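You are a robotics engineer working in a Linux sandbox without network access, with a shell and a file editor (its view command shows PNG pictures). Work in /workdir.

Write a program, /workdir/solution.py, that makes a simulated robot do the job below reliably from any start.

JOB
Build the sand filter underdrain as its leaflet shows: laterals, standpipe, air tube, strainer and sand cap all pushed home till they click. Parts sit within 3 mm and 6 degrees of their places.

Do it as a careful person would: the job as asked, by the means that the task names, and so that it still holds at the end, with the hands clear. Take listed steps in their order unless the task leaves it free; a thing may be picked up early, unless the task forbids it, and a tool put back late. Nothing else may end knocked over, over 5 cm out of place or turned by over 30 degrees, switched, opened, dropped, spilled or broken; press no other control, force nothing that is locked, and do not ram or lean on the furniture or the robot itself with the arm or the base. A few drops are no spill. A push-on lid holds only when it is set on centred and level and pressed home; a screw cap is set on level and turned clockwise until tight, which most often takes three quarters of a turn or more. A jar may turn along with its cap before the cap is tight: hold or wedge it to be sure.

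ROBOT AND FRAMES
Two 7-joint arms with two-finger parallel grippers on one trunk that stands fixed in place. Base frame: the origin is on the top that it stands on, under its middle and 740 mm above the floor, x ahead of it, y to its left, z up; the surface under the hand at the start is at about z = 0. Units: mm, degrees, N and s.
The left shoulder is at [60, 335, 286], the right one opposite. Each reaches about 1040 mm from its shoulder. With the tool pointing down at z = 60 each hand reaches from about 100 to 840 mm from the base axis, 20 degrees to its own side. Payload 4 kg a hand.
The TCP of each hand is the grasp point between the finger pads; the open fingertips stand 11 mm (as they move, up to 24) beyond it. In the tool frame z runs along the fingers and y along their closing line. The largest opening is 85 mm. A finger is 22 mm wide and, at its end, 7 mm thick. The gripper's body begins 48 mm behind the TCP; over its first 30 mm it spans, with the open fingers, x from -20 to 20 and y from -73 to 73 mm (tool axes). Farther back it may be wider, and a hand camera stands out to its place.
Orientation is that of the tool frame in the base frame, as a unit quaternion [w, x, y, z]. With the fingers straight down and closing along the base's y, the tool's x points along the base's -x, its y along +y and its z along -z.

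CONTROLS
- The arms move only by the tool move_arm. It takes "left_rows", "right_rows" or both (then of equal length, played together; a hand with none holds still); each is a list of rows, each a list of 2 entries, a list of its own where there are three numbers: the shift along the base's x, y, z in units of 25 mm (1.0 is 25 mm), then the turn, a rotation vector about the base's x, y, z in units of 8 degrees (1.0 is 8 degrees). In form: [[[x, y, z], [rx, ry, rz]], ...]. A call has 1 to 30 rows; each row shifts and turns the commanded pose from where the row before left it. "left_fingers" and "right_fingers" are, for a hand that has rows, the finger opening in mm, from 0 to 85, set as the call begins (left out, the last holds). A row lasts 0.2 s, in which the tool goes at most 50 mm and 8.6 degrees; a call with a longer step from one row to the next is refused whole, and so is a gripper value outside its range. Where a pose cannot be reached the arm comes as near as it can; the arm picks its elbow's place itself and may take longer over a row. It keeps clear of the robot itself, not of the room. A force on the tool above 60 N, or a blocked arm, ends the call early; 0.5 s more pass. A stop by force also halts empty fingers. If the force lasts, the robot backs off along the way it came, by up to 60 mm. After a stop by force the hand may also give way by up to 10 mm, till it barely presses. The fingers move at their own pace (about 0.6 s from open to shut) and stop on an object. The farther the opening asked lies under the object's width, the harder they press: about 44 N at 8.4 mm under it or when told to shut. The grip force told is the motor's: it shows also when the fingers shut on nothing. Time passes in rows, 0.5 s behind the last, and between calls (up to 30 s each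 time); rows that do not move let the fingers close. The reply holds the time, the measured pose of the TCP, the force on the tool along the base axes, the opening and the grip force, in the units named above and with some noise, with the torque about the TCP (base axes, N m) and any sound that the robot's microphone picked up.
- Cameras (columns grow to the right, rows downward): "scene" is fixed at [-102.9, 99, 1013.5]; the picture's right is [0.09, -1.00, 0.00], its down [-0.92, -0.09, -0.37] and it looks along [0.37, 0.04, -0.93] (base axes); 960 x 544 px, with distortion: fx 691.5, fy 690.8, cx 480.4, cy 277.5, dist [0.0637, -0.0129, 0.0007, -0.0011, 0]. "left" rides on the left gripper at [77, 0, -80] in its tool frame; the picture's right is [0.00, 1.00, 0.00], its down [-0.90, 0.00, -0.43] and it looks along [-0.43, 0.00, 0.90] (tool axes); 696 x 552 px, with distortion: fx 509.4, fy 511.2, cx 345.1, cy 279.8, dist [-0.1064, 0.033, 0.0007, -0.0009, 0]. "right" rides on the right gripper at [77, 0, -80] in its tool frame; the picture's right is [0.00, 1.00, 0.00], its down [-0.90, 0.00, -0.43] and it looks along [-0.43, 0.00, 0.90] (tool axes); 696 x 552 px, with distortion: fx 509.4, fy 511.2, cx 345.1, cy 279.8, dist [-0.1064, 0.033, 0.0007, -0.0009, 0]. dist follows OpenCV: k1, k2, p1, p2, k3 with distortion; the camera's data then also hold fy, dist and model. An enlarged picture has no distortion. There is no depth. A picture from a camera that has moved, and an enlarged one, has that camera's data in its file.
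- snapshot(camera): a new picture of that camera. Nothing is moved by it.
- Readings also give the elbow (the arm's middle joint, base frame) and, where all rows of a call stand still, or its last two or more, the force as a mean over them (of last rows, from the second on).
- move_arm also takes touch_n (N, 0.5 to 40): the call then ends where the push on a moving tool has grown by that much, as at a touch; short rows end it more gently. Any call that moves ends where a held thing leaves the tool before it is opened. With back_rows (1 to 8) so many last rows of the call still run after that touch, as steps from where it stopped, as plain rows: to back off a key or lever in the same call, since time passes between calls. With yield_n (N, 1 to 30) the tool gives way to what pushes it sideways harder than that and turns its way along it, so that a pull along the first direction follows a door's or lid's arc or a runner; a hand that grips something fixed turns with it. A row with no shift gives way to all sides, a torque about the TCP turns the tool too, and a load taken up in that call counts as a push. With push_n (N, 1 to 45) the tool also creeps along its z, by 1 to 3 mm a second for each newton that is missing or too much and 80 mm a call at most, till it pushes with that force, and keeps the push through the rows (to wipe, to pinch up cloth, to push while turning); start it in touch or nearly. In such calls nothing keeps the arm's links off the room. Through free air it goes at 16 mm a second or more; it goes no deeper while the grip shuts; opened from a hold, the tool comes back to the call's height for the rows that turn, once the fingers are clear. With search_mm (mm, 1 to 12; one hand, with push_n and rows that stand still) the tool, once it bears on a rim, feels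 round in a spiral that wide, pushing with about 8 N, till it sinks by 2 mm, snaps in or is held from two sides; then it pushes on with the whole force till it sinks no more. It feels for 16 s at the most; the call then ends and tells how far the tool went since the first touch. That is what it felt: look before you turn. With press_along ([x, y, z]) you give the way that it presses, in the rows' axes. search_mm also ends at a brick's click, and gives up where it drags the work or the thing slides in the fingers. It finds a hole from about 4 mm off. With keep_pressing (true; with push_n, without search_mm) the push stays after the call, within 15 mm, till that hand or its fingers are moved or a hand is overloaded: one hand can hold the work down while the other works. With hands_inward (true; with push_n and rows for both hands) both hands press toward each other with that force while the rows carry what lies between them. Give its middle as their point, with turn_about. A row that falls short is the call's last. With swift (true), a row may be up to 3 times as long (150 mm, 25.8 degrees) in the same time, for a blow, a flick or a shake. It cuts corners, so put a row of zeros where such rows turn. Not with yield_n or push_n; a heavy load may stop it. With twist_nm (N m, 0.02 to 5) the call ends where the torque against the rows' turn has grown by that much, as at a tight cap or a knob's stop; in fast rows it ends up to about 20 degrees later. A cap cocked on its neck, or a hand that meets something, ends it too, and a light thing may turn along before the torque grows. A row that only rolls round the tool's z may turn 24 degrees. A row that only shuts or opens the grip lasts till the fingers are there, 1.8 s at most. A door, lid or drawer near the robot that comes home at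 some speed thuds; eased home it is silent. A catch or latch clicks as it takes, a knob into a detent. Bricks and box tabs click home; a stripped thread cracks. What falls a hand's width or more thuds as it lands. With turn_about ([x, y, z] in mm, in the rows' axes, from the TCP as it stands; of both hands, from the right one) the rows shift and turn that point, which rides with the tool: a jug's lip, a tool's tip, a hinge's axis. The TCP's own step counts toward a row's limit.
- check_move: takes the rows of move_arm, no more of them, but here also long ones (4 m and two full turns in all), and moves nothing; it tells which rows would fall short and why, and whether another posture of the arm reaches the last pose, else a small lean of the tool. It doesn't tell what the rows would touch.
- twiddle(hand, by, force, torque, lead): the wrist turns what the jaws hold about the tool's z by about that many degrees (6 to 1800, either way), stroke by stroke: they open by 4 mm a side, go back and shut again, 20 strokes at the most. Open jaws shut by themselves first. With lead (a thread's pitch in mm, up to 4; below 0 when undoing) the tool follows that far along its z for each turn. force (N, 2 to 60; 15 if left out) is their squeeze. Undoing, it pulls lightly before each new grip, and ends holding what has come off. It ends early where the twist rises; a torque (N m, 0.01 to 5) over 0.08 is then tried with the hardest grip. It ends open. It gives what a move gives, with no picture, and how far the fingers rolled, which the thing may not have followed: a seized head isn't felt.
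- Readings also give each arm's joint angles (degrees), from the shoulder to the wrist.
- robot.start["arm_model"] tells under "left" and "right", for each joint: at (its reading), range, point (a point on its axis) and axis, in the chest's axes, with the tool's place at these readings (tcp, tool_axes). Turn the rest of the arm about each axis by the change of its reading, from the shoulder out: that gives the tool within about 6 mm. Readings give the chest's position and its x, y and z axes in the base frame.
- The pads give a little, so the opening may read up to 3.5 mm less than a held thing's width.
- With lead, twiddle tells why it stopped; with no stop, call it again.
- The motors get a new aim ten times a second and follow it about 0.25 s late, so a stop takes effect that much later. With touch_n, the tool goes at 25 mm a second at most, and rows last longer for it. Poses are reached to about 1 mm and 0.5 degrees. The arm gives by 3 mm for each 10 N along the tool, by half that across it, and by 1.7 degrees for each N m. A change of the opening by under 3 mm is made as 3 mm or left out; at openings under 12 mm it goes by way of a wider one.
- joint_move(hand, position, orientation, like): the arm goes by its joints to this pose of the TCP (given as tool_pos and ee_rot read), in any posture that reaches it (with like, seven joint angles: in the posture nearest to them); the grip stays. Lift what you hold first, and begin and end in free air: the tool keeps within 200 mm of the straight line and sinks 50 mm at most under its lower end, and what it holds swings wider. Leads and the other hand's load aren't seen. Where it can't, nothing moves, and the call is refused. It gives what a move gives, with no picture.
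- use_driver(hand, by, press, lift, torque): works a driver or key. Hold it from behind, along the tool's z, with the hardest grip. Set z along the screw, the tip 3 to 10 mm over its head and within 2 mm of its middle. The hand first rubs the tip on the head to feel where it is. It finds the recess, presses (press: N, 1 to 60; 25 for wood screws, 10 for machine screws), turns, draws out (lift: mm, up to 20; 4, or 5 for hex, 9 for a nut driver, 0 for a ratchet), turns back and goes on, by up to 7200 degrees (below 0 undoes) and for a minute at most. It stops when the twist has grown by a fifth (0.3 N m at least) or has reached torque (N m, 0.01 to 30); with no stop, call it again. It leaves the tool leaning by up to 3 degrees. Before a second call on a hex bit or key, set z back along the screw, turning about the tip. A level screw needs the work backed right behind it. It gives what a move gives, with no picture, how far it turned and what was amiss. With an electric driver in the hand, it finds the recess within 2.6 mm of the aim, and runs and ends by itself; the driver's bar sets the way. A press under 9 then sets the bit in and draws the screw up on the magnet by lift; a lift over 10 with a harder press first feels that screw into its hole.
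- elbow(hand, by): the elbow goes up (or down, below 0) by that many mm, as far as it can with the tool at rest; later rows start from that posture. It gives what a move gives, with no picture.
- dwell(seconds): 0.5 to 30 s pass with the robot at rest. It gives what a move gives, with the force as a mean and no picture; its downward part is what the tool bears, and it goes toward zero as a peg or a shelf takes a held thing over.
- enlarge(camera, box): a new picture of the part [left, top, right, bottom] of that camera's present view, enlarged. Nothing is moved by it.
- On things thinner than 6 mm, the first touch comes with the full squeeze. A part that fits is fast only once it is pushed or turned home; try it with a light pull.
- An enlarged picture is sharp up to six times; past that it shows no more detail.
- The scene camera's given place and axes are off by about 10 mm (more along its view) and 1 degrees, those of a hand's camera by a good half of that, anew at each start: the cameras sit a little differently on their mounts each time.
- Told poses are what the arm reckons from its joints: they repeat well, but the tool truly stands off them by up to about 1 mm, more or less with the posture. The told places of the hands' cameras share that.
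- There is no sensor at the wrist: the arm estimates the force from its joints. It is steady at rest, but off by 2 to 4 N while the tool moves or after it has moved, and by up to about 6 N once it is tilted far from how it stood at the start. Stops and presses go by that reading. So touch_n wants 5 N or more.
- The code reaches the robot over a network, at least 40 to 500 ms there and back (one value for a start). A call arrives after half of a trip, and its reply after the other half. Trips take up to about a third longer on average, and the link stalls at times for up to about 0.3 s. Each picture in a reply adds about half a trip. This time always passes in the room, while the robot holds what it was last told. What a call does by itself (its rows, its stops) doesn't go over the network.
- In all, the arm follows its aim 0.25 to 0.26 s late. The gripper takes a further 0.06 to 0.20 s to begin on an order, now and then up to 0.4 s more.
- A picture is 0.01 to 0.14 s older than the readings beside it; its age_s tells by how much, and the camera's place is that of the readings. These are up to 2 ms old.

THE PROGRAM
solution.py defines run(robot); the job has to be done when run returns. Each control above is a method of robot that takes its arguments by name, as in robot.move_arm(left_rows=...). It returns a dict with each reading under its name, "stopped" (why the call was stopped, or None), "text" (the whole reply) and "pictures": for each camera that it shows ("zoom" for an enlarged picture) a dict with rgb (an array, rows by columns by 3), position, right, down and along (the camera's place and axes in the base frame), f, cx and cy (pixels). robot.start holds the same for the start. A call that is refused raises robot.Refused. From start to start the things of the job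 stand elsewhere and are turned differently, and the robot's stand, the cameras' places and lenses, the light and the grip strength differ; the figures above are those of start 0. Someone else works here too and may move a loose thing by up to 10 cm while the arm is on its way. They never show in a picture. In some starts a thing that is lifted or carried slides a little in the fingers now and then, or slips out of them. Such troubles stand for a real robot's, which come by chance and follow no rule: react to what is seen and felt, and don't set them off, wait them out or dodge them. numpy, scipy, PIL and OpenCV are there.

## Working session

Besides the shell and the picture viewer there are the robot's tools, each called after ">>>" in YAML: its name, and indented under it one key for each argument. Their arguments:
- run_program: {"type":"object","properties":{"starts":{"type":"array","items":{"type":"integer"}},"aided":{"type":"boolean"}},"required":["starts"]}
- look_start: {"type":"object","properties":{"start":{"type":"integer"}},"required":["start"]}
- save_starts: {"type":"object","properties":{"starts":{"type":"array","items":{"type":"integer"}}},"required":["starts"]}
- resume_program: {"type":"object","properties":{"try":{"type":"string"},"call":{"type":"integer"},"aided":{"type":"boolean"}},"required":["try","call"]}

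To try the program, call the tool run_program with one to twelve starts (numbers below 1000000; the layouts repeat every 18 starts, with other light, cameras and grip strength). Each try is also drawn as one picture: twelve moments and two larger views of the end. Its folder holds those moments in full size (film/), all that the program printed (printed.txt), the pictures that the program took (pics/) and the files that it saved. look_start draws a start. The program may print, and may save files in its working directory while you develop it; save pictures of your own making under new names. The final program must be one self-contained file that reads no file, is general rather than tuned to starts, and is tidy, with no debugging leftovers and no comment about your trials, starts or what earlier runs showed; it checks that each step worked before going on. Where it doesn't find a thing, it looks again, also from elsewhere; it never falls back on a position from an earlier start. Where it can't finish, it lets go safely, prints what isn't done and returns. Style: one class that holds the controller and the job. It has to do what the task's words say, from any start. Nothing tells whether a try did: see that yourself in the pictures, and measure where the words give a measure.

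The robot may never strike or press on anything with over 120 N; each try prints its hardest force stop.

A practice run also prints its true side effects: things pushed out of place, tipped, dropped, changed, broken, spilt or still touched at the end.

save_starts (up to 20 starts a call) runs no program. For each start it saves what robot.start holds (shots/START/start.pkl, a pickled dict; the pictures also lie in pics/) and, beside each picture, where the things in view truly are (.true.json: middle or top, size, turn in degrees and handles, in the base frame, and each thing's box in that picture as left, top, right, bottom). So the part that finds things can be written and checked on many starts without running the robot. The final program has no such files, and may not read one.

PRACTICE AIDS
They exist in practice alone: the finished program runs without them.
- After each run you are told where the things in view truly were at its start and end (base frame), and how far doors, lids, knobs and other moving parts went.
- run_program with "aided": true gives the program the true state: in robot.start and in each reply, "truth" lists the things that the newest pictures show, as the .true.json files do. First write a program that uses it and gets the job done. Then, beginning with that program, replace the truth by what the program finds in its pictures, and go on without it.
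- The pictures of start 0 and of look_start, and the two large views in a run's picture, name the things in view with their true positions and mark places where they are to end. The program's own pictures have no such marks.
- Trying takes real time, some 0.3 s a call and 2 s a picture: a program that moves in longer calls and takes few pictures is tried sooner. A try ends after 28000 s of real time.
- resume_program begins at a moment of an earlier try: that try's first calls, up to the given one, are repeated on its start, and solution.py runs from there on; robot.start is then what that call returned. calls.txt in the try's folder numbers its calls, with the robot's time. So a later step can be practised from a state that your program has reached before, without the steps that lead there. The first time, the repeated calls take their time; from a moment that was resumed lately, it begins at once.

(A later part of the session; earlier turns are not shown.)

```bash
cd /workdir; cat src/20_class.py src/30_arm.py src/40_sight.py
```

```text
class Builder:
    """The controller and the job."""

    def __init__(self, robot):
        self.robot, self.now = robot, robot.start
        self.random = np.random.default_rng(0)
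        self.clicked = False
        self.arms = {}
        for hand in OTHER:
            self.read_arm(hand)
        self.room = STAND + [block((80, 900), (-900, 900), (0, 200))]
        self.things = [
            Record(kind=kind, pose=None, last=None, grip=None, seat=None, home=False,
                   presses=0, moves=0)
            for kind in ("board", "hub", *["lateral"] * 6, "standpipe", "air tube", "brace",
                         "basket", "strainer", "cap")]
        self.board, self.hub, *self.parts = self.things
        self.hub.seat = np.eye(4)
        self.hand, self.play = "right", FINGER_PLAY[0]
        self.setbacks, self.shunned, self.chosen = 0, [], None

    # ------------------------------------------------------------------ kinematics

    def read_arm(self, hand):
        """The joint axes of an arm with all its joints at zero."""
        model, chest = self.now["arm_model"][hand], np.array(self.now["chest position"])
        axes = Rotation.from_matrix(np.array(model["tool_axes"]).T).as_matrix()
        arm = self.arms[hand] = Record(
            axes=unit(np.array(model["axis"])), points=model["point"] + chest,
            tool=frame(model["tcp"] + chest, axes), limit=np.array(model["range"], float).T)
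        arm.tool, arm.points, arm.axes = (
            v[0] for v in self.forward(hand, -np.array([model["at"]])))
        arm.shoulder = np.append(arm.points[0, :2], arm.points[1, 2])
        arm.lengths = np.diff([*arm.points[[1, 3, 5], 2], arm.tool[2, 3]])
        picture = self.now["pictures"][hand]
        arm.mount = inv(self.tool(hand)) @ self.camera_pose(picture)
        arm.correction, arm.load, arm.wood, arm.trail = np.eye(4), None, None, [self.joints(hand)]

    def joints(self, hand):
        return np.array(self.now[hand + "_joint angles"], float)

    def tool(self, hand):
        rotation = Rotation.from_quat(np.roll(self.now[hand + "_ee_rot"], -1))
        return frame(self.now[hand + "_tool_pos"], rotation.as_matrix())

    def forward(self, hand, postures):
        """Tool poses, points on the joint axes and those axes, for rows of joint angles."""
        arm = self.arms[hand]
        pose = np.tile(np.eye(4), (len(postures), 1, 1))
        points, axes = [], []
        for axis, point, angles in zip(arm.axes, arm.points, postures.T):
            axes.append(pose[:, :3, :3] @ axis)
            points.append(pose[:, :3, :3] @ point + pose[:, :3, 3])
            rotation = turn(axis, angles)
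            pose = pose @ frame(point - rotation @ point, rotation)
        return pose @ arm.tool, np.stack(points, 1), np.stack(axes, 1)

    def follow(self, hand, postures, goals):
        """The nearest postures that reach the goals, and which of them are sound."""
        for _ in range(5):
            pose, points, axes = self.forward(hand, postures)
            twist = Rotation.from_matrix(goals[:, :3, :3] @ pose[:, :3, :3].swapaxes(1, 2))
            miss = np.c_[(goals - pose)[:, :3, 3] / 300, twist.as_rotvec()]
            rates = np.concatenate([np.cross(axes, pose[:, None, :3, 3] - points) / 300, axes], 2)
            square = rates.swapaxes(1, 2) @ rates + 1e-4 * np.eye(6)
            step = (rates @ np.linalg.solve(square, miss[..., None]))[..., 0]
            step /= np.maximum(1, np.abs(step).max(1, keepdims=True) / 0.4)
            postures = postures + np.degrees(step)
        low, high = self.arms[hand].limit
        inside = ((postures > low + 5) & (postures < high - 5)).all(1)
        return postures, inside & (norm(miss, axis=1) < 0.003)

    def postures(self, hand, goals):
        """Postures for each goal, over the elbow's places: (the goals' indices, postures)."""
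        arm = self.arms[hand]
        upper, fore, wrist = arm.lengths
        index, swivel, shoulder_side, wrist_side = (v.ravel() for v in np.meshgrid(
            np.arange(len(goals)), np.radians([-70, -45, -20, 0, 20, 45, 70]), [1, -1], [1, -1]))
        goals = goals[index]
        span = goals[:, :3, 3] - wrist * goals[:, :3, 2] - arm.shoulder
        length, ahead = norm(span, axis=1, keepdims=True), unit(span)
        along = (upper ** 2 - fore ** 2 + length ** 2) / (2 * length)
        aside = unit(np.cross(Z, ahead))
        out = np.cos(swivel)[:, None] * np.cross(ahead, aside) + np.sin(swivel)[:, None] * aside
        elbow = along * ahead + np.sqrt((upper ** 2 - along ** 2).clip(1)) * out
        angles, rotation = [], np.tile(np.eye(3), (len(goals), 1, 1))
        links = (elbow, shoulder_side), (span - elbow, 1), (goals[:, :3, 2], wrist_side)
        for link, side in links:
            x, y, z = np.einsum("nji,nj->in", rotation, link)
            angles += list(np.degrees([np.arctan2(side * y, side * x),
                                       side * np.arctan2(np.hypot(x, y), z)]))
            rotation = rotation @ turn(Z, angles[-2]) @ turn(Y, angles[-1])
        rest = rotation.swapaxes(1, 2) @ goals[:, :3, :3] @ arm.tool[:3, :3].T
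        angles.append(np.degrees(np.arctan2(rest[:, 1, 0], rest[:, 0, 0])))
        guess = np.array(angles).T * np.sign(arm.axes[:, 1] + arm.axes[:, 2])
        keep = ((guess > arm.limit[0]) & (guess < arm.limit[1])).all(1)
        if not keep.any():
            return index[keep], guess[keep]
        found, sound = self.follow(hand, guess[keep], goals[keep])
        return index[keep][sound], found[sound]

    def strength(self, hand, postures, directions):
        """The pushes along these directions that the wrist joints can bear."""
        pose, points, axes = self.forward(hand, postures)
        levers = (np.cross(axes, pose[:, None, :3, 3] - points)[:, 4:] * directions[:, None]).sum(2)
        return WRIST_TORQUE / np.abs(levers).max(1).clip(1)

    def awkwardness(self, hand, postures):
        """A cost for nearness to joint limits and to singular postures."""
        low, high = self.arms[hand].limit
        limits = np.exp(-np.minimum(postures - low, high - postures) / 8).sum(-1)
        straight = np.exp(-(postures[..., [1, 3, 5]] / (10, 30, 15)) ** 2).sum(-1)
        flipped = (postures[..., [1, 5]] < 0).sum(-1)
        return 60 * limits + 30 * straight + 30 * flipped + 0.25 * np.abs(postures[..., 2])

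    # ------------------------------------------------------------------ clearance

    def solids(self, without=None):
        """The room and all that stands in it."""
        return self.room + self.neighbours(without)

    def neighbours(self, thing):
        return [solid for other in self.things if other is not thing and other.pose is not None
                for solid in self.solids_of(other.kind, other.pose)]

    @staticmethod
    def solids_of(kind, pose):
        return [(pose @ local, size) for local, size in KINDS[kind].solids]

    @staticmethod
    def part_balls(kind, pose):
        shape = KINDS[kind]
        count = int(np.ceil(shape.length / max(shape.radius, 10)))
        centres = np.outer((np.arange(count) + 0.5) * shape.length / count, Z)
        balls = np.c_[centres, np.full(count, shape.radius)]
        if kind == "brace":
            balls = np.r_[balls, [(-TUBE_OFFSET, 0, 6, 9)]]
        return np.c_[moved(pose, balls[:, :3]), balls[:, 3]]

    def carried_balls(self, hand):
        """The gripper as it is now, with what it holds, in the tool's frame."""
        balls, load = hand_balls(self.now[hand + "_width"]), self.arms[hand].load
        return balls if load is None else np.r_[balls, self.part_balls(load.kind, load.grip)]

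    def arm_balls(self, hand, postures, carried):
        """Centres and radii of balls along the upper arm, the forearm, the wrist and the hand."""
        pose, points, _ = self.forward(hand, postures)
        shoulder = np.broadcast_to(self.arms[hand].shoulder, points[:, 3].shape)
        flange = pose[:, :3, 3] - 225 * pose[:, :3, 2]
        chain = [shoulder, points[:, 3], points[:, 5], flange]
        links = [np.linspace(a, b, n + 1, axis=1)[:, 1:]
                 for a, b, n in zip(chain, chain[1:], (UPPER_ARM_BALLS, 7, 2))]
        centres = np.concatenate(links + [moved(pose, carried[:, :3])], 1)
        return centres, np.r_[[58] * UPPER_ARM_BALLS, [56] * 7, [48] * 2, carried[:, 3]]

    def gaps(self, hand, postures, carried, solids, other=None):
        """For each posture, the free space round each ball; other is the other arm's posture."""
        centres, radii = self.arm_balls(hand, postures, carried)
        gaps = distance(solids, centres, radii + 40) - radii
        other = self.joints(OTHER[hand]) if other is None else other
        others, sizes = self.arm_balls(OTHER[hand], other[None], self.carried_balls(OTHER[hand]))
        big = radii > 10
        apart = cdist(centres[:, big].reshape(-1, 3), others[0, sizes > 10]) - sizes[sizes > 10]
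        apart = apart.min(1).reshape(len(postures), -1) - radii[big] - ARMS_APART
        gaps[:, big] = np.minimum(gaps[:, big], apart)
        beyond = slice(UPPER_ARM_BALLS + 7, None)
        shoulder = self.arms[hand].shoulder
        upper = unit(centres[:, :1] - shoulder)
        offset = centres[:, beyond] - shoulder
        along = (offset * upper).sum(2, keepdims=True).clip(0, self.arms[hand].lengths[0])
        own = norm(offset - along * upper, axis=2) - radii[beyond] - 60
        gaps[:, beyond] = np.minimum(gaps[:, beyond], own)
        gaps[:, :3] = 40
        return gaps

    def stations(self, hand, paths, carried, solids, other=None):
        """Ways to take the tool along short paths of poses, from a posture at the first pose.

        Gives the indices of the paths that can be followed, the postures and their costs.
        """
        index, room = np.arange(len(paths)), np.zeros(len(paths))
        for k in range(paths.shape[1]):
            gaps = distance(solids, moved(paths[index, k], carried[:, :3]), carried[:, 3] + 20)
            gaps -= carried[:, 3]
            room[index] += 8 * np.exp(-gaps.clip(0) / 4).sum(1) / paths.shape[1]
            index = index[gaps.min(1, initial=1) > 0.5]
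        nothing = index[:0], np.zeros((0, paths.shape[1], 7)), np.zeros(0)
        if not len(index):
            return nothing
        chosen, first = self.postures(hand, paths[index, 0])
        index, track = index[chosen], first[:, None]
        cost = room[index]
        for k in range(paths.shape[1]):
            if not len(index):
                return nothing
            posture, sound = self.follow(hand, track[:, -1], paths[index, k])
            gap = self.gaps(hand, posture, carried[carried[:, 3] > 20], solids, other).min(1)
            swing = np.abs(posture - track[:, -1]).max(1)
            cost = cost + 0.3 * swing + (self.awkwardness(hand, posture)
                                         + 60 * np.exp(-gap.clip(0) / 12)) / paths.shape[1]
            keep = sound & (gap > 3) & (swing < 45)
            index, cost = index[keep], cost[keep]
            track = np.concatenate([track, posture[:, None]], 1)[keep]
        return index, track[:, 1:], cost

    @staticmethod
    def effort(starts, goals):
        """The cost of going by the joints from each start to each goal."""
        weights = np.array([1, 1, 0.8, 0.8, 0.6, 0.8, 0.4])
        return 0.35 * cdist(np.atleast_2d(starts) * weights, np.atleast_2d(goals) * weights)

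    def route(self, hand, goal):
        """Postures that lead to the goal through free air, from a lazily checked road map.

        The map is drawn round the two ends, and also round the way that the arm has come.
        """
        solids, carried = self.solids(), self.carried_balls(hand)
        ends = np.array([self.joints(hand), goal])
        at_ends, margin = self.gaps(hand, ends, carried, solids).min(1), FREE_AIR[0]

        def free(postures):
            needed = (at_ends - 2 + 0.7 * cdist(postures, ends)).min(1).clip(None, margin)
            return self.gaps(hand, postures, carried, solids).min(1) > needed

        def passable(a, b):
            return free(np.linspace(a, b, int(np.abs(a - b).max() / 2) + 2)).all()

        if passable(*ends):
            return [goal]
        low, high = self.arms[hand].limit
        thrice = np.r_[ends, ends, ends]
        raised = frame(np.outer([50, 50, 120, 120, 220, 220], Z)) @ self.forward(hand, thrice)[0]
        landmarks = np.r_[ends, self.follow(hand, thrice, raised)[0]]
        for margin, (spread, memory) in product(FREE_AIR, ROAD_MAPS):
            anchors = np.r_[landmarks, self.arms[hand].trail[-memory:]]
            first, second = anchors[self.random.integers(len(anchors), size=(2, 250))]
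            mixed = first + self.random.random((250, 1)) * (second - first)
            mixed += self.random.normal(size=(250, 7)) * spread * self.random.random((250, 1))
            nodes = np.r_[anchors[2:], mixed].clip(low + 8, high - 8)
            nodes = np.r_[ends, nodes[free(nodes)][:90]]
            lengths, checked = self.effort(nodes, nodes) + 4, set()
            for _ in range(250):
                before = dijkstra(lengths, indices=1, return_predecessors=True)[1]
                if before[0] < 0:
                    break
                path = [0]
                while path[-1] != 1:
                    path.append(before[path[-1]])
                for a, b in zip(path, path[1:]):
                    if (a, b) not in checked and not passable(nodes[a], nodes[b]):
                        lengths[a, b] = lengths[b, a] = 0
                        lengths[[a, b]] *= 1.03
                        break
                    checked.add((a, b))
                else:
                    return list(nodes[path[1:]])
        raise Trouble(f"the {hand} arm finds no free way")

    # ------------------------------------------------------------------ motion

    def command(self, control, **arguments):
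        """Calls a control and keeps its readings; gives the reason for a stop, if any."""
        self.now = getattr(self.robot, control)(**arguments)
        self.clicked = self.clicked or "snap" in str(self.now.get("heard"))
        return self.now["stopped"]

    def rows(self, hand, rows, fingers=None, **options):
        if fingers is not None:
            options[hand + "_fingers"] = float(np.clip(fingers, 0, 85))
        rows = (np.reshape(rows, (-1, 2, 3)) / [[25], [8]]).tolist()
        return self.command("move_arm", **{hand + "_rows": rows}, **options)

    def set_fingers(self, hand, width):
        self.rows(hand, np.zeros(6), fingers=width)

    def slide(self, hand, goal, pace=25, **options):
        """Takes the tool straight to a pose, by at most pace mm a row.

        A call also ends where empty fingers lose touch with what they press on; then it goes on.
        """
        harmless = [f"({side} hand): the held thing left"
                    for side, arm in self.arms.items() if not arm.load]
        for _ in range(3):
            step = between(self.tool(hand), goal)
< truncated lines 285-312 >
...    for corner in self.route(hand, goal):
                start = self.joints(hand)
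                count = int((np.abs(corner - start) / STRIDE).max()) + 1
                for posture in np.linspace(start, corner, count + 1)[1:]:
                    self.stride(hand, posture)
                    astray = np.abs(posture - self.joints(hand)).max() > 20
                    if astray:
                        break
                if astray:
                    break
            else:
                return
        raise Trouble(f"the {hand} arm does not follow its way")

    def rest_posture(self, hand):
        """Where the arm waits, beside the board and above all that stands there."""
        goals = frame(REST[hand], turn(Z, np.arange(0, 360, 30)) @ turn(Y, 180))
        postures = self.postures(hand, goals)[1]
        cost = self.effort(self.joints(hand), postures)[0] + self.awkwardness(hand, postures)
        return postures[np.argmin(cost + 0.5 * np.abs(postures[:, [2, 4, 6]]).sum(1))]

    def rest(self, hand):
        if norm(self.tool(hand)[:3, 3] - REST[hand]) > 20:
            self.travel(hand, self.rest_posture(hand))

    def aim_camera(self, hand, target, reach, headings, slants):
        """Points a hand's camera at a target from that far away, if it can.

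        The headings are those of the picture's top; slants are tilts of the view about x and y.
        """
        views = np.array([turn(X, a) @ turn(Y, b) @ turn(Z, heading - 90) @ turn(X, 180)
                          for heading in headings for a, b in slants])
        cameras = frame(target - reach * views[:, :, 2], views)
        solids = self.solids()
        index, track, cost = self.stations(hand, (cameras @ inv(self.arms[hand].mount))[:, None],
                                           self.carried_balls(hand) + (0, 0, 0, 15), solids)
        if not len(index):
            return False
        slant = np.tile(norm(np.subtract(slants, slants[0]), axis=1), len(headings))
        cost += self.effort(self.joints(hand), track[:, 0])[0] + 2 * slant[index]
        self.travel(hand, track[np.argmin(cost), 0])
        return True

    # ------------------------------------------------------------------ pictures

    @staticmethod
    def camera_pose(picture):
        axes = np.array([picture["right"], picture["down"], picture["along"]]).T
        return frame(picture["position"], Rotation.from_matrix(axes).as_matrix())

    def view_of(self, hand, picture):
        """A picture with its lens, and the balls of the robot that may hide things in it."""
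        fingers = hand_balls(self.now[hand + "_width"])
        fingers = fingers[fingers[:, 2] > -65]
        centres, radii = self.arm_balls(OTHER[hand], self.joints(OTHER[hand])[None],
                                        self.carried_balls(OTHER[hand]))
        screens = np.r_[np.c_[moved(self.tool(hand), fingers[:, :3]), fingers[:, 3] + 2],
                        np.c_[centres[0], radii]]
        return Record(hand=hand, rgb=np.asarray(picture["rgb"], np.float32), screens=screens,
                      told=self.camera_pose(picture), centre=(picture["cx"], picture["cy"]),
                      focal=(picture["f"], picture.get("fy", picture["f"])),
                      lens=picture.get("dist", np.zeros(5)))

    def snapshot(self, hand):
        self.command("dwell", seconds=0.5)
        return self.view_of(hand, self.robot.snapshot(camera=hand)["pictures"][hand])

    def enlarged(self, view, points):
        """A sharper picture of these points, while the camera stands as it did for the view."""
        size = np.array(view.rgb.shape[1::-1])
        pixels = self.project(view, points).clip(0, size)
        half = size / 2 * np.clip((np.ptp(pixels, axis=0) / size).max(), 0.2, 0.95)
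        middle = ((pixels.min(0) + pixels.max(0)) / 2).clip(half, size - half)
        box = np.r_[middle - half, middle + half].astype(int).tolist()
        reply = self.robot.enlarge(camera=view.hand, box=box)
        return self.view_of(view.hand, reply["pictures"]["zoom"])

    def eye(self, view):
        return view.told @ self.arms[view.hand].correction

    def project(self, view, points):
        seen = moved(inv(self.eye(view)), points)
        x, y = np.moveaxis(seen[..., :2] / seen[..., 2:].clip(1), -1, 0).clip(-1.5, 1.5)
        k1, k2, p1, p2, k3 = view.lens
        r2 = x * x + y * y
        gain = 1 + r2 * (k1 + r2 * (k2 + r2 * k3))
        bent = np.stack([x * gain + 2 * p1 * x * y + p2 * (r2 + 2 * x * x),
                         y * gain + 2 * p2 * x * y + p1 * (r2 + 2 * y * y)], -1)
        return bent * view.focal + view.centre

    def in_sight(self, view, points, solids=()):
        """Which points lie in the picture, hidden neither by the robot nor by the solids."""
        eye, pixels = self.eye(view)[:3, 3], self.project(view, points)
        seen = ((pixels > 4) & (pixels < np.array(view.rgb.shape[1::-1]) - 5)).all(1)
        rays, depth = unit(points - eye), norm(points - eye, axis=1)[:, None]
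        offsets = view.screens[:, :3] - eye
        along = (rays @ offsets.T).clip(0, depth)
        miss = (offsets ** 2).sum(1) - along * (2 * rays @ offsets.T - along)
        seen &= (miss > view.screens[:, 3] ** 2).all(1)
        if len(solids) and seen.any():
            back = np.geomspace(2, min(depth.min() * 0.7, 330), 44)[:, None]
            samples = points[seen, None] - back * rays[seen, None]
            seen[seen] = distance(solids, samples, 0).min(1) > -0.6
        return seen

    # ------------------------------------------------------------------ fitting outlines

    @staticmethod
    def outline(shape, eye, spacing, fine):
        """Points along the edges that show from the eye, and the edges' directions.

        Creases count only between faces that look wider than fine.
        """
        points, ways, lines = [], [], list(shape.lines)
        for offset, section in shape.turned:
            section, centre = np.array(section, float), offset * X
            faces = (np.roll(section, -1, axis=0) - section)[:, ::-1] * (1, -1)
            away, bearing = np.hypot(*(eye - centre)[:2]), np.arctan2(*(eye - centre)[1::-1])
            for k, (radius, height) in enumerate(section):
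                if radius == 0:
                    continue
                angles = np.linspace(0, 2 * np.pi, int(6.3 * radius / spacing) + 8, endpoint=False)
                toward = unit(np.c_[away * np.cos(angles - bearing) - radius,
                                    np.full(len(angles), eye[2] - height)])
                before, after = toward @ faces[k - 1], toward @ faces[k]
                sharp = unit(faces[k - 1]) @ unit(faces[k]) < 0.78
                angles = angles[(before * after < 0) | sharp & (np.minimum(before, after) > fine)]
                outward = np.c_[np.cos(angles), np.sin(angles), 0 * angles]
                points.append(centre + radius * outward + height * Z)
                ways.append(np.cross(Z, outward))
                if faces[k, 0] > 2:
                    grazing = radius - faces[k, 1] / faces[k, 0] * (eye[2] - height)
                    for side in (-1, 1) if abs(grazing) < away else ():
                        tangent = bearing + side * np.arccos(grazing / away)
                        outward = turn(Z, np.degrees(tangent)) @ X
                        lines.append([centre + r * outward + z * Z
                                      for r, z in (section[k], section[(k + 1) % len(section)])])
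        for radius, height in shape.stripes if fine < 0.8 else ():
            outward = turn(Z, np.arange(0, 360, 115 * spacing / radius)) @ X
            outward = outward[outward @ unit(eye - height * Z) > 0.4]
            points.append(radius * outward + height * Z)
            ways.append(np.cross(Z, outward))
        for a, b in np.array(lines, float):
            count = int(norm(b - a) / spacing + 0.7)
            points.append(a + np.outer((np.arange(count) + 0.5) / max(count, 1), b - a))
            ways.append(np.tile(unit(b - a), (count, 1)))
        points, ways = np.concatenate(points), np.concatenate(ways)
        rays = points[:, None] + np.arange(1.5, 70, 1.3)[:, None] * unit(eye - points)[:, None]
        shows = distance(shape.solids, rays, 0).min(1) > -0.6
        return points[shows], ways[shows]

    @staticmethod
    def contrast(image, pixels, normals, step, count):
        """The strength of edges along each normal, count steps to either side of its pixel."""
        image = cv2.GaussianBlur(image, None, 0.4 * step) if step > 1.5 else image
        across = np.arange(-count, count + 1)[:, None] * step * normals[:, None]
        along = (normals[:, None, ::-1] * (1, -1)) * max(step, 1.2)
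        profile = sum(cv2.remap(image, (pixels[:, None] + across + k * along).astype(np.float32),
                                None, cv2.INTER_LINEAR, borderMode=cv2.BORDER_REPLICATE)
                      for k in (-1, 0, 1)) / 3
        slope = gaussian_filter1d(profile, 1.1, axis=1, order=1, mode="nearest")
        grey = slope.mean(2, keepdims=True)
        strength = np.sqrt(grey[..., 0] ** 2 + 2 * ((slope - grey) ** 2).sum(2))
        return strength / (profile.mean((1, 2))[:, None] + 30) / FAINT_EDGE

    def fit(self, view, shape, pose, spread, pivot=None, solids=(), focus=None):
        """The pose near a guess that lays a shape's outline on the picture's edges.

        spread: how far the guess may be off, along and about the pivot's axes. focus: the span
        of the part's length that counts. The result tells what share of the outline is in
        sight and what share of that lies on edges, or is None if too little shows.
        """
        low, high = focus or (0, shape.length)
        middle = moved(pose, Z[None] * (low + high) / 2)[0]
        pivot = frame(middle) if pivot is None else pivot
        scale = view.focal[0] / norm(self.eye(view)[:3, 3] - middle)
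        grain = max(1, 0.13 * scale)
        spacing = max(3 * grain / scale, shape.radius / 30, (high - low) / 100)
        state, spread, image = np.zeros(6), np.array(spread, float), view.rgb
        if shape.grooves:
            size = 2 * int(0.7 * shape.grooves * scale + 1.5) + 1
            image = cv2.morphologyEx(image, cv2.MORPH_CLOSE, np.ones((size, size)))

        def posed(state):
            return pivot @ screw(state * spread) @ inv(pivot) @ pose

        for stage, width in enumerate((1, 0.3, 0, 0, 0, 0)):
            if stage < 3:
                edges = []
                for member, place in shape.members or [(shape, np.eye(4))]:
                    eye = (inv(posed(state) @ place) @ self.eye(view))[:3, 3]
                    points, ways = self.outline(member, eye, spacing, 2.5 * grain / scale)
                    edges.append((moved(place, points), ways @ place[:3, :3].T))
                points, ways = map(np.concatenate, zip(*edges))
                seen = (points[:, 2] >= low - 0.1) & (points[:, 2] <= high + 0.1)
                whole = seen.sum()
                seen &= self.in_sight(view, moved(posed(state), points), solids)
                if seen.sum() < 15:
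                    return None
                points, ways = points[seen], ways[seen]
            pixels = self.project(view, moved(posed(state), points))
            normals = unit(self.project(view, moved(posed(state), points + 0.1 * ways)) - pixels)
            normals = normals[:, ::-1] * (1, -1)
            nudged = self.project(view, moved(posed(state + 0.01 * np.eye(6)), points))
            rates = ((nudged - pixels) * normals).sum(2).T / 0.01
            if width:
                reach = 2.5 * width * np.percentile(norm(rates, axis=1), 80) + 4 * grain
                step = max(grain, reach / 36)
                table = self.contrast(image, pixels, normals, step, int(reach / step))
                state = self.best_overlay(table, rates / step, state, width)
                continue
            table = self.contrast(image, pixels, normals, 0.7 * grain, 8)
            left, middle, right = table[:, :-2], table[:, 1:-1], table[:, 2:]
            curvature = (4 * middle - 2 * left - 2 * right).clip(1e-6)
            offsets = np.arange(-7, 8) + (right - left) / curvature
            merit = middle ** 2 / (1 + middle ** 2) * ((middle > left) & (middle >= right))
            pick = np.arange(len(table)), np.argmax(merit * np.exp(-(offsets / 4) ** 2), axis=1)
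            offsets, merit = 0.7 * grain * offsets[pick].clip(-8, 8), merit[pick]
            weights = merit / (1 + (offsets / (grain * (1.2 if stage < 4 else 0.7))) ** 2)
            weights *= 80 / max(len(weights), 40) / grain ** 2
            normal = (rates.T * weights) @ rates + np.eye(6)
            state = state + np.linalg.solve(normal, rates.T @ (weights * offsets) - state)
        hits = merit * np.exp(-(offsets / (1.5 * grain)) ** 2)
        return Record(pose=posed(state), hits=hits, share=hits.mean(), shown=len(hits) / whole,
                      evidence=(hits - 0.45).sum() * spacing, view=view, points=points,
                      normals=normals, marks=(pixels * normals).sum(1) + offsets, weights=weights)

    def best_overlay(self, table, rates, state, width):
        """A random search, narrowing as it goes, for the state that meets the most edges."""
        table = table ** 2 / (2 + table ** 2)
        rows, middle = np.arange(len(table)), table.shape[1] // 2
        mean, scatter = np.zeros(6), np.eye(6) * width ** 2
        for _ in range(7):
            draws = self.random.multivariate_normal(mean, scatter, 700, method="cholesky")
            blur = 0.2 * np.sqrt(((rates @ scatter) * rates).sum(1).mean()) + 0.3
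            index = np.rint(draws @ rates.T + middle).astype(int).clip(0, 2 * middle)
            merit = gaussian_filter1d(table, blur, axis=1)[rows, index].mean(1)
            best = np.argsort(0.004 * ((state + draws) ** 2).sum(1) - merit)[:35]
            mean = draws[best].mean(0)
            scatter = 0.85 * np.cov(draws[best].T) + 0.1 * scatter
        return state + mean

    def calibrate(self, hand, fits):
        """Finds from fits of the hub how the camera sits on the hand; gives the hub's pose."""
        arm, guess = self.arms[hand], upright(fits[0].pose)
        spread = np.r_[6, 6, 6, 1, 1, 1, 20, 20, 0.4, 0.2, 0.2, 5, [0.35] * 3 * len(fits)]

        def misfit(state):
            steps = state * spread
            arm.correction, errors = screw(steps[:6]), [state]
            for fit, stray in zip(fits, steps[12:].reshape(-1, 3)):
                points = moved(guess @ screw(steps[6:12]), fit.points)
                pixels = self.project(fit.view, points + stray)
                errors.append(((pixels * fit.normals).sum(1) - fit.marks) * np.sqrt(fit.weights))
            return np.concatenate(errors)

        steps = least_squares(misfit, np.zeros(len(spread))).x * spread
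        arm.correction = screw(steps[:6])
        return guess @ screw(steps[6:12])
```

```bash
cd /workdir; sed -n 258,295p src/30_arm.py; cat src/45_find.py
```

```text
        A call also ends where empty fingers lose touch with what they press on; then it goes on.
        """
        harmless = [f"({side} hand): the held thing left"
                    for side, arm in self.arms.items() if not arm.load]
        for _ in range(3):
            step = between(self.tool(hand), goal)
            count = min(30, int(max(norm(step[:3]) / pace, norm(step[3:]) / 5)) + 1)
            stopped = self.rows(hand, [step / count] * count, **options)
            if not any(words in str(stopped) for words in harmless):
                break
        return stopped

    def stride(self, hand, posture, splits=2):
        """One short move by the joints; a refused one is split up, and at last done straight."""
        start, pose = self.joints(hand), self.forward(hand, posture[None])[0][0]
        quaternion = np.roll(Rotation.from_matrix(pose[:3, :3]).as_quat(), 1)
        try:
            stopped = self.command("joint_move", hand=hand, position=pose[:3, 3].tolist(),
                                   orientation=quaternion.tolist(), like=posture.tolist())
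        except self.robot.Refused:
            if splits:
                self.stride(hand, (start + posture) / 2, splits - 1)
                return self.stride(hand, posture, splits - 1)
            stopped = self.slide(hand, pose)
        if stopped:
            raise Trouble(f"the {hand} arm was stopped on its way: {stopped}")
        self.arms[hand].trail.append(posture)

    def travel(self, hand, goal):
        """Takes the arm to a posture, in strides short enough to stay on the planned way."""
        for _ in range(4):
            if np.abs(goal - self.joints(hand)).max() < 1:
                return
            for corner in self.route(hand, goal):
                start = self.joints(hand)
                count = int((np.abs(corner - start) / STRIDE).max()) + 1
                for posture in np.linspace(start, corner, count + 1)[1:]:
                    self.stride(hand, posture)
    # ------------------------------------------------------------------ finding things

    def chart(self, view):
        """The table from above as colours against the board's wood, and where it can be seen."""
        points = CHART.reshape(-1, 3)
        room = STAND if self.board.pose is None else self.room
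        clear = self.in_sight(view, points) & (distance(room, points, 5) > 3)
        pixels = self.project(view, CHART).astype(np.float32)
        colours = np.log(8 + cv2.remap(cv2.GaussianBlur(view.rgb, None, 0.8), pixels, None,
                                       cv2.INTER_LINEAR))
        clear = clear.reshape(CHART.shape[:2])
        board = self.board.pose if self.board.pose is not None else frame(MIDDLE)
        wood = clear & (np.abs(moved(inv(board), CHART)[..., :2]) < (130, 220)).all(2)
        if wood.sum() > 3000 or self.arms[view.hand].wood is None:
            self.arms[view.hand].wood = np.median(colours[wood if wood.any() else clear], axis=0)
        red, green, blue = np.moveaxis(colours - self.arms[view.hand].wood, -1, 0)
        return Record(view=view, clear=clear, tints=np.dstack([red - green, blue - green, green]))

    def floor(self, point):
        """The height of the board or the table at a point."""
        if self.board.pose is None:
            return 0
        local = moved(inv(self.board.pose), point[None])[0, :2]
        return BOARD_TOP * (np.abs(local) < BOARD_HALF).all()

    @staticmethod
    def resting(kind, tilt):
        """The pose of a part that stands (0), lies (90) or is upside down (180) at the origin."""
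        shape = KINDS[kind]
        height = shape.radius if tilt == 90 else shape.length / 2
        return frame(height * Z, turn(Y, tilt)) @ frame(-shape.length / 2 * Z)

    def patches(self, chart, kind):
        """Where a kind's colour shows in its shape, best first, each with the poses to try."""
        shape, eye = KINDS[kind], self.eye(chart.view)[:3, 3]
        low, high = np.array(shape.colour).T
        tinted = ((chart.tints > low) & (chart.tints < high)).all(2).astype(np.float32)
        for thing in self.things:
            if thing.pose is not None and thing.kind != "board" and kind != "board":
                for pose, size in self.solids_of(thing.kind, thing.pose):
                    corners = moved(pose, CORNERS * np.add(size[:3], 1.5)) - eye
                    drops = corners[:, 2:].clip(None, -1)
                    shadow = eye + corners * (CHART[0, 0, 2] - eye[2]) / drops
                    cells = ((shadow - CHART[0, 0])[:, 1::-1] / CELL).round().astype(np.int32)
                    cv2.fillConvexPoly(tinted, cv2.convexHull(cells), 0)
        tinted[~chart.clear] = 0.25
        half = int(max(np.hypot(shape.length / 2, shape.radius), 45) / CELL) + 8
        cells = np.moveaxis(np.mgrid[-half:half + 1, -half:half + 1, :1], 0, -1)[:, :, 0] * CELL
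        maps = []
        for tilt in shape.rests:
            rest = self.resting(kind, tilt)
            height = self.middle(kind, rest)[2]
            shrink = (eye[2] - BOARD_TOP - height) / (eye[2] - CHART[0, 0, 2])
            away = distance(self.solids_of(kind, rest), cells * shrink + (height - 0.5) * Z, 20)
            solid = distance([(p, (*s[:4], 0)) for p, s in self.solids_of(kind, rest)],
                             cells * shrink + (height - 0.5) * Z, 20)
            inside = (solid if tilt == 90 or kind == "cap" else away) <= 0
            around = (solid > 5) & (solid < 13)
            stencil = (inside / inside.sum() - 0.7 * around / around.sum()).astype(np.float32)
            yaws = np.arange(0, 180, min(15, 550 / shape.length)) if tilt == 90 else shape.yaws
            scores = np.array([cv2.filter2D(tinted, -1, cv2.warpAffine(
                stencil, cv2.getRotationMatrix2D((half, half), float(yaw), 1), stencil.shape),
                borderType=cv2.BORDER_CONSTANT) for yaw in yaws])
            maps.append((rest, height, scores.max(0), np.take(yaws, scores.argmax(0))))
        best = np.max([scores for _, _, scores, _ in maps], axis=0)
        rows, columns = np.indices(best.shape)
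        while best.max() > 0.35:
            peak = np.unravel_index(best.argmax(), best.shape)
            near = np.hypot(rows - peak[0], columns - peak[1]) * CELL < max(25, shape.radius * 1.5)
            poses = []
            for rest, height, scores, yaws in maps:
                cell = np.unravel_index(np.argmax(scores * near), best.shape)
                height += self.floor(CHART[cell]) + shape.raised
                place = eye + (CHART[cell] - eye) * (eye[2] - height) / (eye[2] - CHART[cell][2])
                place[2] = self.floor(place) + shape.raised
                if shape.raised and shape.width:
                    axis = self.part_balls(kind, frame(place, turn(Z, yaws[cell])) @ rest)[:, :3]
                    racks = self.solids_of("board", self.board.pose)[2:]
                    cradled = distance(racks, axis - 3 * Z, 9).min() < 5
                    place[2] -= 0 if cradled else shape.raised
                twins = shape.twins if rest[2, 2] ** 2 < 0.5 or kind == "hub" else [0]
                poses += [frame(place, turn(Z, yaws[cell] + twin)) @ rest for twin in twins]
            best[near] = 0
            yield poses

    def settle(self, view, thing, poses, slack=1.0):
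        """The best fit of a thing near any of the poses, as they are or propped up on something."""
        shape, solids = KINDS[thing.kind], self.neighbours(thing)
        yaw = np.clip(300 / max(shape.length, 2 * shape.radius), 1, 10)
        spread = np.array([4 * slack, 4 * slack, 0.5, 0.5, 0.5, yaw * slack])
        best = self.surest(self.fit(view, shape, pose, spread, solids=solids) for pose in poses)
        for good_enough, guesses in (0.8, self.tipped), (0.6, self.propped):
            if not shape.width or best and best.share > good_enough:
                break
            for guess in (guess for pose in poses for guess in guesses(view, thing, pose)):
                fit = self.fit(view, shape, guess, spread + (0, 0, 4, 5, 5, 0), solids=solids)
                if fit:
                    fit.evidence -= 0.15 * abs(fit.evidence) + 3
                    fit.pose = self.grounded(view, thing, fit.pose, 8)
                    best = self.surest([best, fit])
        return best

    @staticmethod
    def surest(fits):
        return max(filter(None, fits), key=lambda fit: fit.evidence, default=None)

    def tipped(self, _, thing, pose):
        """A pose as it is and, for a small part near the board's edge, tipped over that."""
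        middle = frame(self.middle(thing.kind, pose))
        local = (inv(self.board.pose) @ middle)[:2, 3]
        side = np.argmax(np.abs(local) - BOARD_HALF)
        outward = self.board.pose[:3, side] * np.sign(local[side])
        at_edge = abs(abs(local[side]) - BOARD_HALF[side]) < 45 and KINDS[thing.kind].length <= 50
        tilts = spin(np.cross(Z, outward), [0, 10, 25] if at_edge else [0])
        return middle @ tilts @ inv(middle) @ pose

    def propped(self, view, thing, pose):
        """Poses that look like this one: lying on other things, or hanging in a side socket."""
        middle = frame(self.middle(thing.kind, pose))
        lying = abs(pose[2, 2]) < 0.7
        for axis in [unit(np.cross(Z, pose[:3, 2]))] if lying else (X, Y):
            for tilted in middle @ spin(axis, [0, -12, 12, -25, 25]) @ inv(middle) @ pose:
                yield self.grounded(view, thing, tilted, 70)
        for seat in self.free_seats(thing.kind) if thing.kind == "lateral" else ():
            hanging = self.hub.last @ seat @ frame(5 * Z, turn(Y, 6))
            if norm((hanging - pose)[:3, 3]) < 40:
                yield hanging

    @staticmethod
    def middle(kind, pose):
        return moved(pose, KINDS[kind].length / 2 * Z[None])[0]

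    def grounded(self, view, thing, pose, reach):
        """A pose shifted along the line of sight, which is least sure, till it has support."""
        sight = unit(self.middle(thing.kind, pose) - self.eye(view)[:3, 3])
        shifts = np.outer(np.linspace(-reach, reach, 41), sight)
        skins = moved(pose, KINDS[thing.kind].skin) + shifts[:, None]
        sunk = distance(self.solids(thing), skins, 1).min(1) < -0.2
        return frame(shifts[sunk.argmax()]) @ pose if sunk.any() and not sunk[0] else pose

    def close_up(self, view, kind, pose, margin):
        shape = KINDS[kind]
        size = np.array([shape.radius, shape.radius, shape.length / 2]) + margin
        return self.enlarged(view, moved(pose, CORNERS * size + shape.length / 2 * Z))

    def search(self, chart, thing):
        """Looks for a lost thing all over a chart; after setbacks, less of it has to show."""
        shape, leeway = KINDS[thing.kind], 0.02 * self.setbacks
        for _, poses in zip(range(4), self.patches(chart, thing.kind)):
            if shape.width:
                fit = self.settle(self.close_up(chart.view, thing.kind, poses[0], 22), thing, poses)
            else:
                fit = self.settle(chart.view, thing, poses, 2)
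            if fit and fit.share > 0.55 - leeway and fit.shown > 0.5 - 2 * leeway:
                return self.put(thing, self.right_way_round(thing, fit.pose))

    def right_way_round(self, thing, pose):
        """The air tube's ends look alike: its foot points inward at first, then as last seen."""
        if thing.kind != "air tube":
            return pose
        foot = (self.board.pose if thing.last is None else thing.last)[:2, 3]
        return min(pose, pose @ frame(KINDS[thing.kind].length * Z, turn(X, 180)),
                   key=lambda end: norm(end[:2, 3] - foot))

    def search_seats(self, hand, thing):
        """Looks whether a part that is nowhere on the table has slipped into its seat."""
        shape = KINDS[thing.kind]
        for seat in self.free_seats(thing.kind):
            pose = self.hub.pose @ seat
            middle, solids = self.middle(thing.kind, pose), self.neighbours(thing)
            if self.aim_camera(hand, middle, 280, range(0, 360, 30), SLANTS + (0, -35)):
                view = self.close_up(self.snapshot(hand), thing.kind, pose, 15)
                fit = self.fit(view, shape, pose, (2, 2, 2, 1.5, 1.5, 1.5), solids=solids)
                if fit and fit.share > 0.6 and fit.shown > 0.3:
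                    thing.seat, thing.pose, thing.home = seat, pose, not shape.clicks
                    return
        raise Trouble(f"the {thing.kind} is not to be seen")

    def put(self, thing, pose):
        """Notes a thing's pose, and that of all that goes with it."""
        thing.pose = thing.last = pose
        if thing is self.board and len(self.fitted()) == 1:
            self.room = STAND + [(pose @ local, size) for local, size in SURROUNDINGS]
        for fitted in self.fitted() if thing is self.hub else ():
            fitted.pose = pose @ fitted.seat

    def fitted(self, kinds=KINDS):
        return [thing for thing in self.things if thing.seat is not None and thing.kind in kinds]

    def assembly(self, kinds=KINDS):
        """The hub with what has been fitted to it, as one shape."""
        members = [(KINDS[thing.kind], thing.seat) for thing in self.fitted(kinds)]
        return Record(members=members, length=70, radius=51,
                      grooves=max(member.grooves for member, _ in members))

    def track(self, view):
        """Follows the known things in a picture, and forgets those that are no longer there."""
        for thing in self.things:
            if thing.pose is None or thing.seat is not None and thing is not self.hub:
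                continue
            shape = self.assembly() if thing is self.hub else KINDS[thing.kind]
            solids = self.neighbours(thing)
            fit = self.fit(view, shape, thing.pose, (3, 3, 0.3, 0.2, 0.2, 1.5), solids=solids)
            if fit and fit.shown > 0.3 and fit.share < 0.6:
                if KINDS[thing.kind].width:
                    closer = self.close_up(view, thing.kind, thing.pose, 15)
                    fit = self.settle(closer, thing, [thing.pose])
                else:
                    fit = self.surest(
                        self.fit(view, shape, guess, (size, size, 0.3, 0.2, 0.2, 3), solids=solids)
                        for guess in thing.pose @ spin(Z, [0, -7, 7]) for size in (3, 12))
            if fit and fit.shown > 0.3:
                if fit.share < 0.45:
                    thing.pose = thing.pose if thing is self.board else None
                elif not KINDS[thing.kind].width:
                    self.put(thing, upright(fit.pose))
                elif norm((fit.pose - thing.pose)[:3, 3]) > 2.5:
                    self.put(thing, fit.pose)

    def overviews(self, hand):
        """Pictures of the table from one viewpoint after another."""
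        self.rest(OTHER[hand])
        for target, slant, reach in VIEWPOINTS:
            if self.aim_camera(hand, np.array(target), reach, (0, 20, -20), SLANTS + slant):
                yield self.snapshot(hand)

    def look_over(self, hand):
        """Brings the places of all things up to date, looking on while one is missing."""
        hub_seen = False
        for view in self.overviews(hand):
            self.track(view)
            chart = self.chart(view)
            for thing in self.things:
                if thing.pose is None:
                    self.search(chart, thing)
            hub_seen |= self.hub.pose is not None
            self.put(self.hub, self.hub.last)
            if hub_seen and all(thing.pose is not None for thing in self.things):
                break
        if not hub_seen:
            raise Trouble("the hub is not to be seen")

    def get_bearings(self, hand):
        """Finds the board and the hub, and calibrates a hand's camera by them."""
        for view in self.overviews(hand):
            for thing in (self.board, self.hub):
                chart = self.chart(view)
                if thing.pose is None:
                    self.search(chart, thing)
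            if self.board.pose is not None and self.hub.pose is not None:
                break
        else:
            raise Trouble("the board with the hub is not to be seen")
        views, top = [view], self.hub.pose[:3, 3] + 45 * Z
        for heading, slant, offset in HUB_VIEWS:
            headings = heading, heading + 15, heading - 15
            if self.aim_camera(hand, top + offset, 200, headings, SLANTS + slant):
                views.append(self.snapshot(hand))
        for spread in ((7, 7, 10, 1, 1, 2), (1.5, 1.5, 1.5, 0.5, 0.5, 0.5)):
            fits = [self.fit(view, KINDS["hub"], self.hub.pose, spread) for view in views]
            fits = [fit for fit in fits if fit and fit.share > 0.45]
            if len(fits) < 2:
                raise Trouble(f"the {hand} camera cannot be calibrated")
            self.put(self.hub, self.calibrate(hand, fits))
```

```bash
cd /workdir; cat src/50_plan.py
```

```text
    # ------------------------------------------------------------------ choosing grips

    @staticmethod
    def same_poses(kind, pose):
        """The poses of a part that cannot be told from this one."""
        if kind == "brace":
            return pose[None]
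        downward = np.degrees(np.arctan2(-pose[2, 1], -pose[2, 0]))
        return pose @ spin(Z, downward + np.arange(0, 360, 15))

    @staticmethod
    def tool_poses(grips, width):
        """The penalties of these grips, and the tool's poses in the part's frame."""
        penalties, tips = map(np.array, zip(*grips))
        return penalties, tips @ frame(-finger_reach(width) * Z)

    def reaches(self, hand, thing, poses, grips, path, balls=None):
        """All ways to have a hand at one of the poses with one of the grips, with their costs.

        path gives, for the tool's poses there and the part's, the poses to be passed.
        """
        pose, grip = (v.ravel() for v in np.indices((len(poses), len(grips))))
        tools = poses[pose] @ grips[grip]
        keep = (np.abs(tools[:, 2, 1]) < 0.75) & (tools[:, 2, 2] < 0.1)
        pose, grip, tools = pose[keep], grip[keep], tools[keep]
        balls = hand_balls(KINDS[thing.kind].width, self.play) if balls is None else balls
        paths, solids = np.stack(path(tools, poses[pose]), 1), self.solids(thing)
        other, found = self.rest_posture(OTHER[hand]), []
        for first in range(0, len(paths) + 1, BATCH):
            batch = paths[first:first + BATCH]
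            index, track, cost = self.stations(hand, batch, balls, solids, other)
            found.append((first + index, track, cost))
        index, track, cost = map(np.concatenate, zip(*found))
        cost += 60 * np.abs(tools[index, 2, 1])
        return Record(hand=hand, goal=pose[index], pose=poses[pose[index]], choice=grip[index],
                      grip=grips[grip[index]], track=track, cost=cost)

    def takings(self, hand, thing, poses, grips):
        def path(tools, _):
            return [tools @ frame(-70 * Z), tools @ frame(-30 * Z), tools, frame(50 * Z) @ tools]

        return self.reaches(hand, thing, poses, grips, path)

    def givings(self, hand, thing, poses, grips, fitting):
        def path(tools, poses):
            way = (KINDS[thing.kind].depth + HOVER) * poses[:, :3, 2] if fitting else HOVER * Z
            return [frame(way + 40 * Z) @ tools, frame(way) @ tools, tools, tools @ frame(-40 * Z)]

        ways = self.reaches(hand, thing, poses, grips, path)
        if fitting and KINDS[thing.kind].clicks:
            ways.cost += 4 * self.weakness(ways)
        return ways

    def pushings(self, hand, thing):
        """The ways to press the fingertips on the rear end of a part in its seat."""
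        def path(tools, poses):
            behind_it = frame((CATCH_ZONE + HOVER) * poses[:, :3, 2]) @ tools
            return [frame(40 * Z) @ behind_it, behind_it, tools]

        shape = KINDS[thing.kind]
        penalties, grips = self.tool_poses(shape.pushes, shape.push_width)
        ways = self.reaches(hand, thing, self.same_poses(thing.kind, thing.pose), grips, path,
                            hand_balls(shape.push_width))
        ways.cost += penalties[ways.choice] + 20 * self.weakness(ways)
        return ways

    @staticmethod
    def hand_gaps(tools, width, solids):
        """For each pose of the tool, the free space between the gripper and the solids."""
        balls = hand_balls(width)
        return (distance(solids, moved(tools, balls[:, :3]), balls[:, 3] + 9) - balls[:, 3]).min(1)

    def footholds(self, thing, width):
        """Poses of the tool, drawn by lot, with a fingertip close beside a part or in its bore."""
        shape = KINDS[thing.kind]
        skin, spots = moved(thing.pose, shape.skin), self.part_balls(thing.kind, thing.pose)[:, :3]
        for spot in spots:
            heights = skin[norm((skin - spot)[:, :2], axis=1) < shape.radius + 2, 2]
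            spot[2] = heights.max() - min(7, np.ptp(heights) / 2)
        spots = self.random.choice(spots, 20000)
        spots[:, :2] += self.random.uniform(-1, 1, (len(spots), 2)) * (shape.radius + 18)
        tips = fingertips_down(width, (0, 20, -20, 40, -40)) @ frame((width / 2 + 3.5) * Y)
        tools = frame(spots) @ self.random.choice(tips, len(spots))
        gaps = self.hand_gaps(tools, width, self.solids_of(thing.kind, thing.pose))
        tools = tools[(gaps > 1.5) & (gaps < 5)]
        return tools[self.hand_gaps(tools, width, self.solids(thing)) > 0.5][:1500]

    def shovings(self, hand, thing, tools, width, shift):
        """The ways to push a part along from those footholds that lie behind it."""
        def path(tools, _):
            ends = frame(shift) @ tools
            return [tools @ frame(-60 * Z), tools, (tools + ends) / 2, ends, ends @ frame(-40 * Z)]

        own = self.solids_of(thing.kind, thing.pose)
        tools = tools[self.hand_gaps(frame(9 * unit(shift)) @ tools, width, own) < -2]
        ways = self.reaches(hand, thing, tools, np.eye(4)[None], path, hand_balls(width))
        tips = ways.pose[:, :3] @ (0, -width / 2, finger_reach(width), 1)
        aside = np.cross(tips - self.middle(thing.kind, thing.pose), unit(shift))[:, 2]
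        ways.cost += 4 * np.abs(aside) + 60 * np.abs(ways.pose[:, 2, 0])
        return ways

    def free_shifts(self, thing):
        """The shifts that nothing is in the way of and that give a part more room, best first."""
        skin = moved(thing.pose, KINDS[thing.kind].skin[::5])
        sweeps = skin + np.linspace(0, SHOVES, 9)[:, :, None]
        gaps = distance(self.solids(thing), sweeps, 1).min(2)
        room = distance(self.obstacles(thing), sweeps[[0, -1]], 45).mean(2)
        inward = norm(skin.mean(0) - MIDDLE) - norm(skin.mean(0) + SHOVES - MIDDLE, axis=1)
        gain = room[1] - room[0] + 0.05 * inward
        gain[gaps.min(0) < gaps[0].clip(None, 0) - 1.5] = 0
        return [SHOVES[k] for k in np.argsort(-gain) if gain[k] > 0]

    def weakness(self, ways):
        """By how much the wrist falls short of the hardest push in each of these ways."""
        if not len(ways.cost):
            return 0
        strength = self.strength(ways.hand, ways.track[:, 2], ways.pose[:, :3, 2])
        return (HARDEST_PUSH - strength).clip(0)

    def carries(self, hand, thing, starts, goals, fitting, penalties=0):
        """The ways to pick a thing up at any of the starts, costed up to the best of the goals."""
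        shape = KINDS[thing.kind]
        grip_penalties, grips = self.tool_poses(
            [*shape.grips, *(() if fitting else shape.turning_grips)], shape.width)
        take = self.takings(hand, thing, starts, grips)
        take.cost += grip_penalties[take.choice]
        onward, useful = np.full(len(take.cost), np.inf), []
        for choice in dict.fromkeys(take.choice[np.argsort(take.cost)]):
            alike = any(np.allclose(grips[choice, :3, :3], grips[k, :3, :3]) for k in useful)
            if alike and not fitting or len(useful) == 16:
                continue
            give = self.givings(hand, thing, goals, grips[choice][None], fitting)
            useful += [choice] if len(give.cost) else []
            give.cost += np.broadcast_to(penalties, len(goals))[give.goal]
            effort = self.effort(take.track[take.choice == choice, -1], give.track[:, 0])
            onward[take.choice == choice] = (effort + give.cost).min(1, initial=np.inf)
        take.cost += onward
        return take

    def choose(self, options, backed=False):
        """The cheapest of all these ways from where the arms are, or None.

        backed: the other hand is to hold the hub meanwhile, if it can.
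        Ways like those that have gone wrong time after time are avoided.
        """
        choices = []
        for ways in options:
            cost = ways.cost + 0.5 * self.effort(self.joints(ways.hand), ways.track[:, 0])[0]
            tips = (ways.pose @ ways.grip)[:, :3] @ (0, 0, 20, 1)
            for other in self.shunned if self.setbacks > 1 else ():
                cost += 200 * np.exp(-norm(tips - other.tip, axis=1) / 10)
                if other.hand == ways.hand:
                    cost += 200 * np.exp(-self.effort(other.posture, ways.track[:, 0])[0] / 20)
            for k in np.argsort(cost)[:8]:
                hold = self.holding(OTHER[ways.hand], ways.track[k, 2]) if backed else None
                choices.append(Record(
                    hand=ways.hand, pose=ways.pose[k], grip=ways.grip[k], posture=ways.track[k, 0],
                    tip=tips[k], hold=hold, cost=cost[k] + 200 * (backed and not hold)))
                if hold or not backed:
                    break
        best = min((c for c in choices if c.cost < np.inf), key=lambda c: c.cost, default=None)
        self.chosen = best or self.chosen
        return best

    def holding(self, hand, other):
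        """How a hand can press on the hub's ring, beside the other arm in that posture."""
        ring = frame(self.hub.pose[:3, 3] + KINDS["hub"].length * Z)
        tools = ring @ fingertips_down(RIM_WIDTH, (0, 15, -15, 28, -28))
        paths = np.stack([frame(45 * Z) @ tools, frame(4 * Z) @ tools], 1)
        index, track, cost = self.stations(hand, paths, hand_balls(RIM_WIDTH), self.solids(), other)
        if not len(index):
            return None
        cost += self.effort(self.joints(hand), track[:, 0])[0] + 80 * np.abs(tools[index, 2, 0])
        return Record(posture=track[np.argmin(cost), 0], tool=tools[index[np.argmin(cost)]])

    def clearance(self, kind, poses, solids, limit):
        """The free space round a part in each of the poses."""
        balls = self.part_balls(kind, np.eye(4))
        centres, radii = moved(poses, balls[:, :3]), balls[:, 3]
        return (distance(solids, centres, radii + limit) - radii).min(1)

    def star(self):
        """The space that the laterals need."""
        return [block((0, 180), (-14, 14), (-60, 70), self.hub.pose @ spin(Z, a)) for a in BRANCHES]

    def obstacles(self, thing):
        """All that may be in a thing's way, which the tops of the table and the board are not."""
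        return self.room[1:] + self.neighbours(thing)[1:]

    def free_seats(self, kind):
        taken = [thing.seat for thing in self.fitted([kind])]
        return [seat for seat in KINDS[kind].seats if not any(seat is other for other in taken)]

    def loose(self, without):
        return [thing for thing in self.parts
                if thing is not without and thing.seat is None and thing.pose is not None]

    def fitting_poses(self, thing):
        """The poses of a part in all those of its seats that nothing loose is in the way of."""
        shape, poses = KINDS[thing.kind], [np.zeros((0, 4, 4))]
        loose = [solid for other in self.loose(thing)
                 for solid in self.solids_of(other.kind, other.pose)]
        for seat in self.free_seats(thing.kind):
            way = self.hub.pose @ seat @ frame(np.outer([0, shape.depth + HOVER], Z))
            if self.clearance(thing.kind, way, loose, 5).min() > 1:
                poses.append(self.same_poses(thing.kind, way[0]))
        return np.concatenate(poses)

    def way_to_fit(self, thing):
        starts, goals = self.same_poses(thing.kind, thing.pose), self.fitting_poses(thing)
        return self.choose([self.carries(hand, thing, starts, goals, True) for hand in OTHER])

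    def culprit(self, thing):
        """A loose part that keeps this one from being fitted, or else this one itself.

        The loose parts are thought away one after another, till there is a way.
        """
        for other in self.loose(thing)[-1:]:
            pose, other.pose = other.pose, None
            found = other if self.way_to_fit(thing) else self.culprit(thing)
            other.pose = pose
            return found
        return thing

    def parking_poses(self, thing):
        """Free places on the board from which a part can be fitted later, with their costs."""
        shape = KINDS[thing.kind]
        spots = moved(self.board.pose, np.mgrid[-120:121:20, -270:271:20, :1].reshape(3, -1).T)
        obstacles = self.star() + self.obstacles(thing)
        poses, room = [], []
        for tilt in shape.rests[:2]:
            rest = self.resting(thing.kind, tilt)
            grid = frame(spots[:, None], turn(Z, np.arange(0, 360, 30))) @ rest
            gaps = self.clearance(thing.kind, grid.reshape(-1, 4, 4), obstacles, 45)
            gaps = gaps.reshape(len(spots), -1)
            for _ in range(5):
                best = np.argmax(gaps.mean(1) + gaps.max(1) - 0.03 * norm(spots - MIDDLE, axis=1))
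                poses += list(grid[best, gaps[best] > 10])
                room += list(gaps[best, gaps[best] > 10])
                gaps[norm(spots - spots[best], axis=1) < 70] = -100
        poses, cost = np.reshape(poses, (-1, 4, 4)), np.full(len(poses), 400.0)
        seats = np.concatenate([self.same_poses(thing.kind, self.hub.pose @ seat)
                                for seat in self.free_seats(thing.kind)])
        for hand in OTHER:
            ways = self.carries(hand, thing, poses, seats, True)
            np.minimum.at(cost, ways.goal, ways.cost)
        return poses, cost - 3 * np.array(room)
```

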